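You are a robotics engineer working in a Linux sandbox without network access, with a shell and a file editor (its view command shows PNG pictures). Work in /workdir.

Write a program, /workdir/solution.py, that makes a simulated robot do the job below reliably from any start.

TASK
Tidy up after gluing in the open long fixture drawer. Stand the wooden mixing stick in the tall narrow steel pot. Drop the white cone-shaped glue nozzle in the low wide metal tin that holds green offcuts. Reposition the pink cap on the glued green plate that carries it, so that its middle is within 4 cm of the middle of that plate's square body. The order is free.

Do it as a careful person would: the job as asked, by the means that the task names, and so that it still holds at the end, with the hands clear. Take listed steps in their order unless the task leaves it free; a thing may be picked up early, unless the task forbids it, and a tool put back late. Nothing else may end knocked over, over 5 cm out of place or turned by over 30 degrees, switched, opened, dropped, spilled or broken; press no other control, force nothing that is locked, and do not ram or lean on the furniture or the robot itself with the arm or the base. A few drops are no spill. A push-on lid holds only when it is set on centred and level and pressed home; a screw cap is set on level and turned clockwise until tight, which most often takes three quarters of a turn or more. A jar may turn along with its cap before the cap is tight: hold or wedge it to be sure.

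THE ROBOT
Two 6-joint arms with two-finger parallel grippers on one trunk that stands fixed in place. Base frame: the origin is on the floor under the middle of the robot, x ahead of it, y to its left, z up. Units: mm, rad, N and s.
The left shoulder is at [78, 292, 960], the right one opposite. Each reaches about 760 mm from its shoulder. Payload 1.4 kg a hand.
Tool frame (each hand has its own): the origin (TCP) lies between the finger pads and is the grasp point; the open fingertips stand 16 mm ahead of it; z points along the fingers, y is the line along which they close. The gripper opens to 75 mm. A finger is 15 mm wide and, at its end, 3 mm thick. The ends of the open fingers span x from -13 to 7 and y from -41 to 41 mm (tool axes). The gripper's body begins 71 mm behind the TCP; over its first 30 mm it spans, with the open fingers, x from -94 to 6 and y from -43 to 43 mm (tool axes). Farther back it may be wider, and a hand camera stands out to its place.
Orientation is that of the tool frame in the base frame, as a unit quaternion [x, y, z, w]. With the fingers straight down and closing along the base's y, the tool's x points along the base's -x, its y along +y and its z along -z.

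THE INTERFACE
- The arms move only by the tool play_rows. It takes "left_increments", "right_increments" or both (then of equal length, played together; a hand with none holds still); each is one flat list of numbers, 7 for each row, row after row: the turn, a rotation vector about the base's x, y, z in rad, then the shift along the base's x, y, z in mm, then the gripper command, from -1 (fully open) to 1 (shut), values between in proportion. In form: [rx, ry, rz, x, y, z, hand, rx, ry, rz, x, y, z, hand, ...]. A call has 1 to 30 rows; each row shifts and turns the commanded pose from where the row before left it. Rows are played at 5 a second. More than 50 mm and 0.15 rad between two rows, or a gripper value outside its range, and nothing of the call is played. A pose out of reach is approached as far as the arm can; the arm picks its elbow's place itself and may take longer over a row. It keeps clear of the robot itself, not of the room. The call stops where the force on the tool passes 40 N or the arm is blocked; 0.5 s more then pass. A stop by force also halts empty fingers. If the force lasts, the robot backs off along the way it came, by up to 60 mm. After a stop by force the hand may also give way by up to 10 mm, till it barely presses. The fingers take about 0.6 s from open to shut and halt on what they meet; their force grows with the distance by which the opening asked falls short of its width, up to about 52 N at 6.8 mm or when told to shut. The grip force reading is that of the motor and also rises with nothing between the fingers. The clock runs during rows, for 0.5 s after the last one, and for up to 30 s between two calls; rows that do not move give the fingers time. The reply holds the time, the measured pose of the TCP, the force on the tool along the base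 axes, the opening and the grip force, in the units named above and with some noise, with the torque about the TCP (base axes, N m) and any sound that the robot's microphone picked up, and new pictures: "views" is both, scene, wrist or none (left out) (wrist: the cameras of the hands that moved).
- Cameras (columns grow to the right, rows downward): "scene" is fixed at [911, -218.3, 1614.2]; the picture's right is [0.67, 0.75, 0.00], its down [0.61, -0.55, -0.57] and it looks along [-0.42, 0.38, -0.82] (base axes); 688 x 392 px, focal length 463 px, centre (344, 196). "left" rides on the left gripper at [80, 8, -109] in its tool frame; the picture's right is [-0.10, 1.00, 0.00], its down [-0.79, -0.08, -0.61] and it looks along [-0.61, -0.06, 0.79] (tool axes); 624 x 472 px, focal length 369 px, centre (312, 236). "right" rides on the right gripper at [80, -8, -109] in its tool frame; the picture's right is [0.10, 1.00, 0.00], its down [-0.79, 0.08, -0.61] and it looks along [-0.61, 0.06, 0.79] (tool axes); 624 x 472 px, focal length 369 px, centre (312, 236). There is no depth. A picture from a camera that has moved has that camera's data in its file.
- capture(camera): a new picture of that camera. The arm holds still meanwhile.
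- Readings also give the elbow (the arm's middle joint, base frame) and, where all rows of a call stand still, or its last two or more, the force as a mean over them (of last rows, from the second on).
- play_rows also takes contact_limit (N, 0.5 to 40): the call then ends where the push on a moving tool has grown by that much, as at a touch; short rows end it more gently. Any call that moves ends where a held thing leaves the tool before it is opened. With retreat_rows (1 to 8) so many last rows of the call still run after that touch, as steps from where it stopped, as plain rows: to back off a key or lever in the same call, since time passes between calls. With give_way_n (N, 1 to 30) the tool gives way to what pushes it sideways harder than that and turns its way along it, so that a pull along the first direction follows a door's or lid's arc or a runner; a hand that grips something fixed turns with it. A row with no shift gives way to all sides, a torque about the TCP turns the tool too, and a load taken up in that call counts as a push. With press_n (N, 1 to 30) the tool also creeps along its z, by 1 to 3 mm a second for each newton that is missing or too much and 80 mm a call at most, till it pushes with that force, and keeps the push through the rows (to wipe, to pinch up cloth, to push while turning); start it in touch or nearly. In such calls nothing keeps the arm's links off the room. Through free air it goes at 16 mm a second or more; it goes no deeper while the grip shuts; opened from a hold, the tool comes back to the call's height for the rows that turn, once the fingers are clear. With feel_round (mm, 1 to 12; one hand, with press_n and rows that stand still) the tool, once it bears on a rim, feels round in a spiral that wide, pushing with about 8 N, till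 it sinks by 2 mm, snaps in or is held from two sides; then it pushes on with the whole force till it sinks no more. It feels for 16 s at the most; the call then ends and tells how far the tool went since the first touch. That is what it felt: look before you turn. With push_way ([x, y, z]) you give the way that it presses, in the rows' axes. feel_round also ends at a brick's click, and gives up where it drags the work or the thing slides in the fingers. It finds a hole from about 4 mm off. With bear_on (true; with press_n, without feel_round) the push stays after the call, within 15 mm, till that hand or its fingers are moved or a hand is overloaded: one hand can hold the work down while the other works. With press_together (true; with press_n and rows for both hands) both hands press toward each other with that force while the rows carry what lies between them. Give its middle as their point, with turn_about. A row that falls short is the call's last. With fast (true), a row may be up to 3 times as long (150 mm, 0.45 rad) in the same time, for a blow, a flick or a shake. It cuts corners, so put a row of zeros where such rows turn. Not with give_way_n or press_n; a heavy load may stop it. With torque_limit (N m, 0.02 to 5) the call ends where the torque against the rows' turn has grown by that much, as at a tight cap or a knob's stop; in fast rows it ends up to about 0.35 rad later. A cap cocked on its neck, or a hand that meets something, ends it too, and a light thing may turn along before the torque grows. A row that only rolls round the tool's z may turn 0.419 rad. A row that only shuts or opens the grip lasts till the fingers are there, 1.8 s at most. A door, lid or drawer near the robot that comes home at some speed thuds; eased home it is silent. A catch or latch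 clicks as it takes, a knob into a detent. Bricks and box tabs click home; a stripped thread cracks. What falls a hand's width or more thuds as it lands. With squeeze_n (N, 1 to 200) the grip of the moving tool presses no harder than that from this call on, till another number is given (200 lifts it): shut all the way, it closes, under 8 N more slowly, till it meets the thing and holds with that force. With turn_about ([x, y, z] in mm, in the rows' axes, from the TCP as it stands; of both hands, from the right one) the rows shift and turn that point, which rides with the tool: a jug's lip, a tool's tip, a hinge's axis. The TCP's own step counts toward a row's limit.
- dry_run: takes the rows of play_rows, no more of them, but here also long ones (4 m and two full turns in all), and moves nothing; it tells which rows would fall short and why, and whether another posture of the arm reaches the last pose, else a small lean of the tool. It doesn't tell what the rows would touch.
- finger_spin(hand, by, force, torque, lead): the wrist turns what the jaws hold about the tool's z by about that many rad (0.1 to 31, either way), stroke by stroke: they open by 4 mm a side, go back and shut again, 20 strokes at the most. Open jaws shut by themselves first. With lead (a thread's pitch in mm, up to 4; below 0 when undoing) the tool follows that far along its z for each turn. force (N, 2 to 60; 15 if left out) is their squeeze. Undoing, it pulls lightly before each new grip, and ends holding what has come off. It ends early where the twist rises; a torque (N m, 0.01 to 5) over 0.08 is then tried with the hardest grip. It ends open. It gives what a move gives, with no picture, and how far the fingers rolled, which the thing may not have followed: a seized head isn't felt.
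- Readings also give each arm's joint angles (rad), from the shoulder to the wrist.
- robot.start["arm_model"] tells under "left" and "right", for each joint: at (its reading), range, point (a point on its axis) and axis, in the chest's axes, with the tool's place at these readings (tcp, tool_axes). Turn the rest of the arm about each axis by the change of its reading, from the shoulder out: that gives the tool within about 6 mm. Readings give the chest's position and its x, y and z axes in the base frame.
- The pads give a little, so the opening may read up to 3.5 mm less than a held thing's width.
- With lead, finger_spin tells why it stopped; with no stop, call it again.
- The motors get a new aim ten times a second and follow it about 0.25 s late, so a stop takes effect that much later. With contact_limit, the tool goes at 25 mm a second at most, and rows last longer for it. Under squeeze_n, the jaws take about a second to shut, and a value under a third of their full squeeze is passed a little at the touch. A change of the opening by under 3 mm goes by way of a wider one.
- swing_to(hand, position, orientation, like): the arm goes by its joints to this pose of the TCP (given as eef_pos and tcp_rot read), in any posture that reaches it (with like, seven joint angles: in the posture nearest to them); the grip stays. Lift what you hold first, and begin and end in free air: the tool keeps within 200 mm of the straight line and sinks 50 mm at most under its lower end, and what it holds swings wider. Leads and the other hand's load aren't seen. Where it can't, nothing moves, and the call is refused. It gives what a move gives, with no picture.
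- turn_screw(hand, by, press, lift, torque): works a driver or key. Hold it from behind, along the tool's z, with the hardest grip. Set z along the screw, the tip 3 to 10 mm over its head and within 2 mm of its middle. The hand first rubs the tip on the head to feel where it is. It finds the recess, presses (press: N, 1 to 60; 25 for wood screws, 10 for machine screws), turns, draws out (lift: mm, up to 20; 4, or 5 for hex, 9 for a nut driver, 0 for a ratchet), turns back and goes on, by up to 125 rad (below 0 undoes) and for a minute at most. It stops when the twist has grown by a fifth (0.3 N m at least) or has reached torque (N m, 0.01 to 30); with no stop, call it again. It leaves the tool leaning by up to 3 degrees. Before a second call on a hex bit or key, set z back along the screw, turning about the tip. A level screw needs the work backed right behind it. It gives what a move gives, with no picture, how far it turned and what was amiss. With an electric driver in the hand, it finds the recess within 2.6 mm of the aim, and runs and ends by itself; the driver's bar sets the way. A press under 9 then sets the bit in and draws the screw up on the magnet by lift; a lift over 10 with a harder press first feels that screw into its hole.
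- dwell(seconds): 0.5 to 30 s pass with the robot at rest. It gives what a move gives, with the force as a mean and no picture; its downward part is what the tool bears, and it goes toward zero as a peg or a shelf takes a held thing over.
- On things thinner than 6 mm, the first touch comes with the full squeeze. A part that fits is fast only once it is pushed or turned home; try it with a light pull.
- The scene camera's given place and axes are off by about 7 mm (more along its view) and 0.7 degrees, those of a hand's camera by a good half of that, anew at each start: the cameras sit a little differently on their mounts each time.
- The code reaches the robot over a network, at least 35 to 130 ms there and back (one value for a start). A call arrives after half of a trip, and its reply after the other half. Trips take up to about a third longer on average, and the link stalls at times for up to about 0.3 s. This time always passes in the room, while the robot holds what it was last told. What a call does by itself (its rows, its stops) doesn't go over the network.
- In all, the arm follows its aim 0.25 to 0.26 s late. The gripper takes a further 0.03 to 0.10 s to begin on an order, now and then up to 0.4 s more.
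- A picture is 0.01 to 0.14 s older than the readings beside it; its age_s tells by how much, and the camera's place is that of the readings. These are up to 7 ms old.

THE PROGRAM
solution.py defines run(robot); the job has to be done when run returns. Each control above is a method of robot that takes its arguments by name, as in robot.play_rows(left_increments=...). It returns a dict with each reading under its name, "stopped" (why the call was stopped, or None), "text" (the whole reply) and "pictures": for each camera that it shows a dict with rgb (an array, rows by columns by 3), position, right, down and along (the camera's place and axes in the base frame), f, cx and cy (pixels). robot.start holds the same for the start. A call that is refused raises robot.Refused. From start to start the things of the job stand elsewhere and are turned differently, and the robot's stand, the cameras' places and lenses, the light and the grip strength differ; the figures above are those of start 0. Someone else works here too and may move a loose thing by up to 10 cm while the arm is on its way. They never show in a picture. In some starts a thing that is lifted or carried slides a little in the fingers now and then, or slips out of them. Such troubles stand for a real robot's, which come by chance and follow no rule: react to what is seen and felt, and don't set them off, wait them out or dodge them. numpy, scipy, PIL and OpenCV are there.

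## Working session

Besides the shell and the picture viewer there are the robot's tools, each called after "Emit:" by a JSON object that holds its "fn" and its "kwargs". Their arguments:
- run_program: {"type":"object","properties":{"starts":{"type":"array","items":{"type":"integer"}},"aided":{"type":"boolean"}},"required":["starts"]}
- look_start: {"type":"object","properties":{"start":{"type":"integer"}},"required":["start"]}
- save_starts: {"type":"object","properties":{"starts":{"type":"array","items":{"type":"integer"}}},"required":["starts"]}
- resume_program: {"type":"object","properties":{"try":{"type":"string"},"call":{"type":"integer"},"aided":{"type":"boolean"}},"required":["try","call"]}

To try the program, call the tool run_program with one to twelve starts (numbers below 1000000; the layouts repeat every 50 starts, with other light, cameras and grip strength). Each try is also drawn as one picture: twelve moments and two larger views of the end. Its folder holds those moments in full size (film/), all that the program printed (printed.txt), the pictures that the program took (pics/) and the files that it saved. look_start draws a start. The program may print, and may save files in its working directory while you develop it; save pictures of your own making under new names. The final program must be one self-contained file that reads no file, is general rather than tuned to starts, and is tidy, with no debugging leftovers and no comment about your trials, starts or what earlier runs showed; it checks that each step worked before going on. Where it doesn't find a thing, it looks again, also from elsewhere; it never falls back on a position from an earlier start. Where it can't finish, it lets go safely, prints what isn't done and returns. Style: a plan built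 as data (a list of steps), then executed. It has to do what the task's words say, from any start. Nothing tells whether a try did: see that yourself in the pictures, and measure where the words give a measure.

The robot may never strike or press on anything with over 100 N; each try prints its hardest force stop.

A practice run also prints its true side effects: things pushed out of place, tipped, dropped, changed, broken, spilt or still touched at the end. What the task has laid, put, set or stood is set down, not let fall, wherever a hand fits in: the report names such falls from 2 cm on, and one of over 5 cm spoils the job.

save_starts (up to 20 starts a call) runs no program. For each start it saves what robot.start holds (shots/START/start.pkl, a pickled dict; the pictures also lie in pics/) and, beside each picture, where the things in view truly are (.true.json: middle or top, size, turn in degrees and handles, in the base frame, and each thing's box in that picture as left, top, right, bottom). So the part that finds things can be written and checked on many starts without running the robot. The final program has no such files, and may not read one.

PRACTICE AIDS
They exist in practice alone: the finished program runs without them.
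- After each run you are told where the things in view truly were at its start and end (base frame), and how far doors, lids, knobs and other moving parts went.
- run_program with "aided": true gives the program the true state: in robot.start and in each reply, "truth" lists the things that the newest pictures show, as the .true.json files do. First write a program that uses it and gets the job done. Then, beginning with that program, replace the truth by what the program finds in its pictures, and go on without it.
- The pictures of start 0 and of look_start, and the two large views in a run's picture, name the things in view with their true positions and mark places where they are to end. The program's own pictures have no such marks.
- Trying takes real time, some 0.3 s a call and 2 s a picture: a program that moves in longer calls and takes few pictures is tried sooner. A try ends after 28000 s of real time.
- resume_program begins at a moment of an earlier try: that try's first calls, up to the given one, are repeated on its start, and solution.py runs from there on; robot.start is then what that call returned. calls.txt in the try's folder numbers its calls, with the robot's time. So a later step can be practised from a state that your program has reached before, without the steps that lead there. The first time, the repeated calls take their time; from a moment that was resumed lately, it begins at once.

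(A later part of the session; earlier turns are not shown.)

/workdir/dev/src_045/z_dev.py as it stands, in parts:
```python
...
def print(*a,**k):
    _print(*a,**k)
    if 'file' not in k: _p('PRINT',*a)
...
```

```bash
cd /workdir && md5sum solution.py runs/045_start40/solution.py runs/046_start49/solution.py && python - <<'Q'
import numpy as np,cv2,glob
E={40:((443,50,831),(426,47),(560,218,790),(566,218),(652,4),(620,-23)),
41:((357,10,832),(364,25),(607,317,789),(607,321),(618,40),(584,13)),
42:((439,5,836),(431,24),(759,327,790),(764,325),(720,13),(690,-23)),
43:((363,86,831),(350,74),(572,287,789),(573,287),(615,38),(584,12)),
44:((391,10,831),(400,25),(644,306,790),(646,302),(650,4),(619,-23)),
45:((404,-32,831),(421,-31),(667,229,789),(668,229),(673,-14),(655,-58)),
46:((411,67,839),(408,66),(705,349,791),(703,342),(689,37),(655,13)),
47:((418,-29,839),(419,-30),(657,217,789),(662,216),(686,-31),(655,-58)),
48:((404,-10,831),(409,7),(641,207,789),(642,204),(679,-25),(654,-58)),
49:((387,7,831),(395,22),(647,264,789),(648,266),(653,4),(620,-23))}
n=lambda a,b:np.hypot(a[0]-b[0],a[1]-b[1])
for k,(s,p,z,t,c,g) in E.items():
    print(k,'stick-pot %.0f z %d | nozzle-tin %.0f z %d | cap-middle %.0f'%(n(s,p),s[2],n(z,t),z[2],n(c,np.add(g,(27,27)))))
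ims=[]
for k in E:
    d=glob.glob('runs/04[56]_start%d'%k)[0];im=cv2.imread(sorted(glob.glob(d+'/film/*.png'))[-1])
    h,w=im.shape[:2];im=cv2.resize(im[int(.15*h):,int(.28*w):int(.88*w)],(420,330),interpolation=cv2.INTER_CUBIC);cv2.putText(im,str(k),(5,25),0,.8,(0,255,255),2);ims.append(im)
ims+=[ims[0]*0]*2
cv2.imwrite('dev/ends.png',np.vstack([np.hstack(ims[i:i+4]) for i in(0,4,8)]))
Q
grep -n -i "left the tool\|thud\|stopped" runs/045_start4?/calls.txt runs/046_start4?/calls.txt | cut -c1-220
```

```text
aa39020b81e3264d0ccb391d24b55812  solution.py
aa39020b81e3264d0ccb391d24b55812  runs/045_start40/solution.py
aa39020b81e3264d0ccb391d24b55812  runs/046_start49/solution.py
40 stick-pot 17 z 831 | nozzle-tin 6 z 790 | cap-middle 5
41 stick-pot 17 z 832 | nozzle-tin 4 z 789 | cap-middle 7
42 stick-pot 21 z 836 | nozzle-tin 5 z 790 | cap-middle 9
43 stick-pot 18 z 831 | nozzle-tin 1 z 789 | cap-middle 4
44 stick-pot 17 z 831 | nozzle-tin 4 z 790 | cap-middle 4
45 stick-pot 17 z 831 | nozzle-tin 1 z 789 | cap-middle 19
46 stick-pot 3 z 839 | nozzle-tin 7 z 791 | cap-middle 8
47 stick-pot 1 z 839 | nozzle-tin 5 z 789 | cap-middle 4
48 stick-pot 18 z 831 | nozzle-tin 3 z 789 | cap-middle 6
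49 stick-pot 17 z 831 | nozzle-tin 2 z 789 | cap-middle 6
```

View /workdir/dev/ends.png

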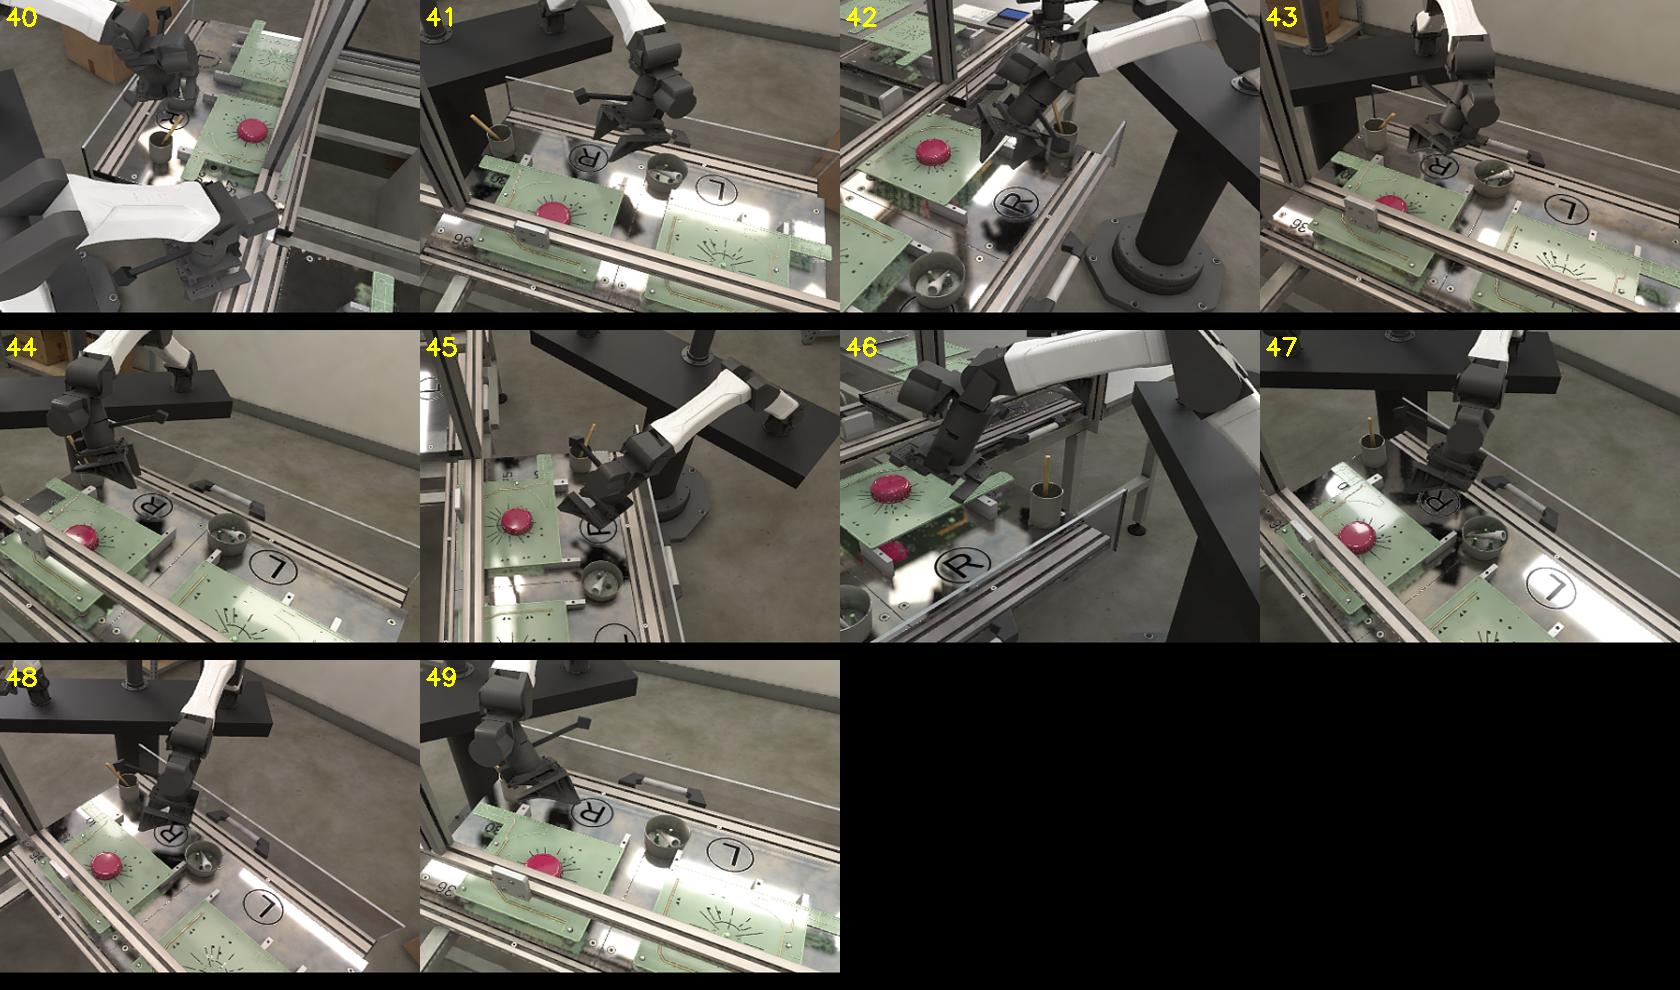

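View /workdir/runs/045_start41/film.png

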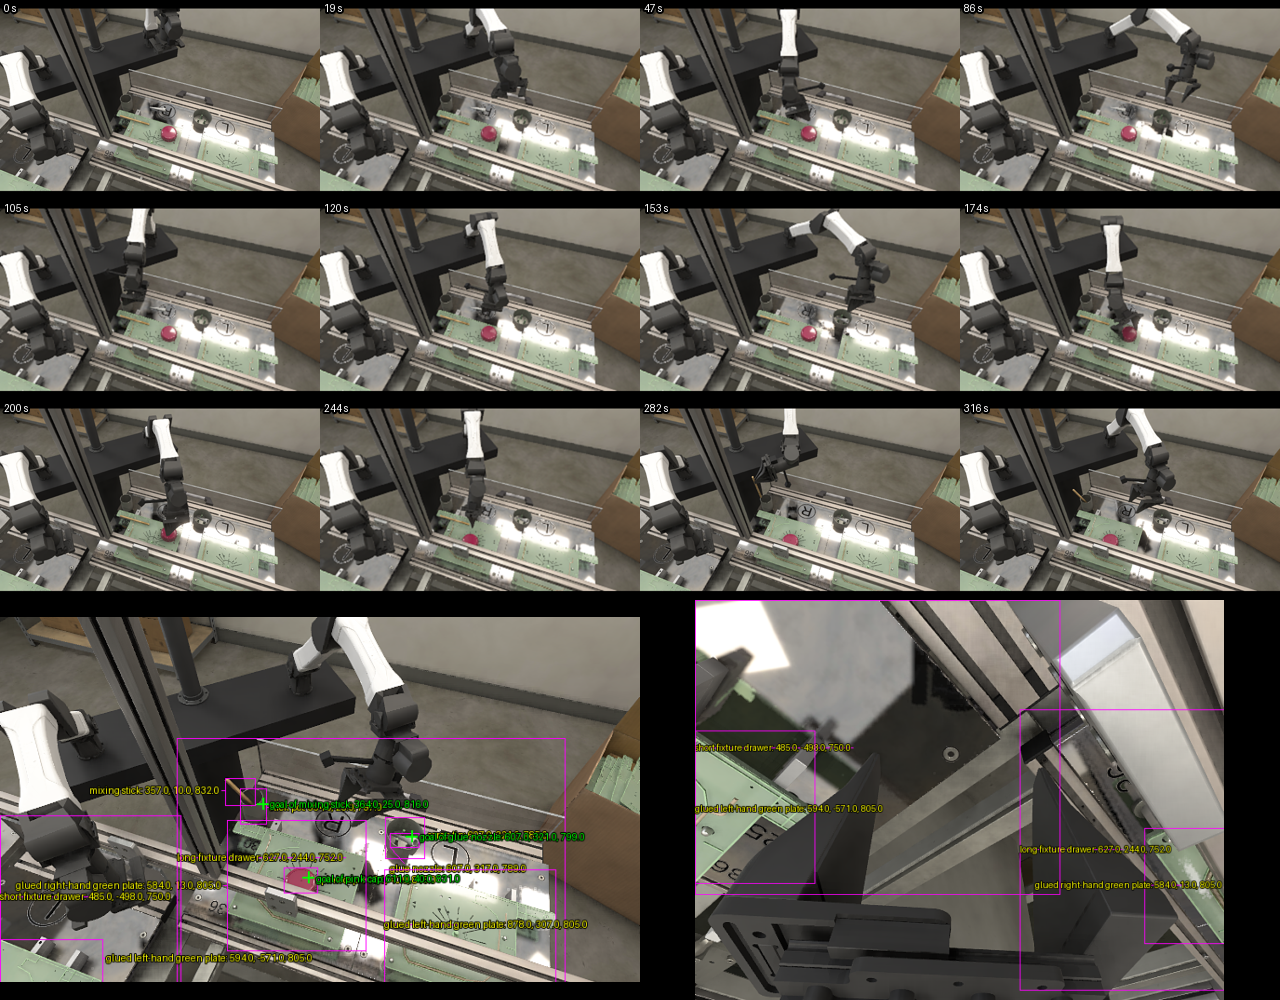

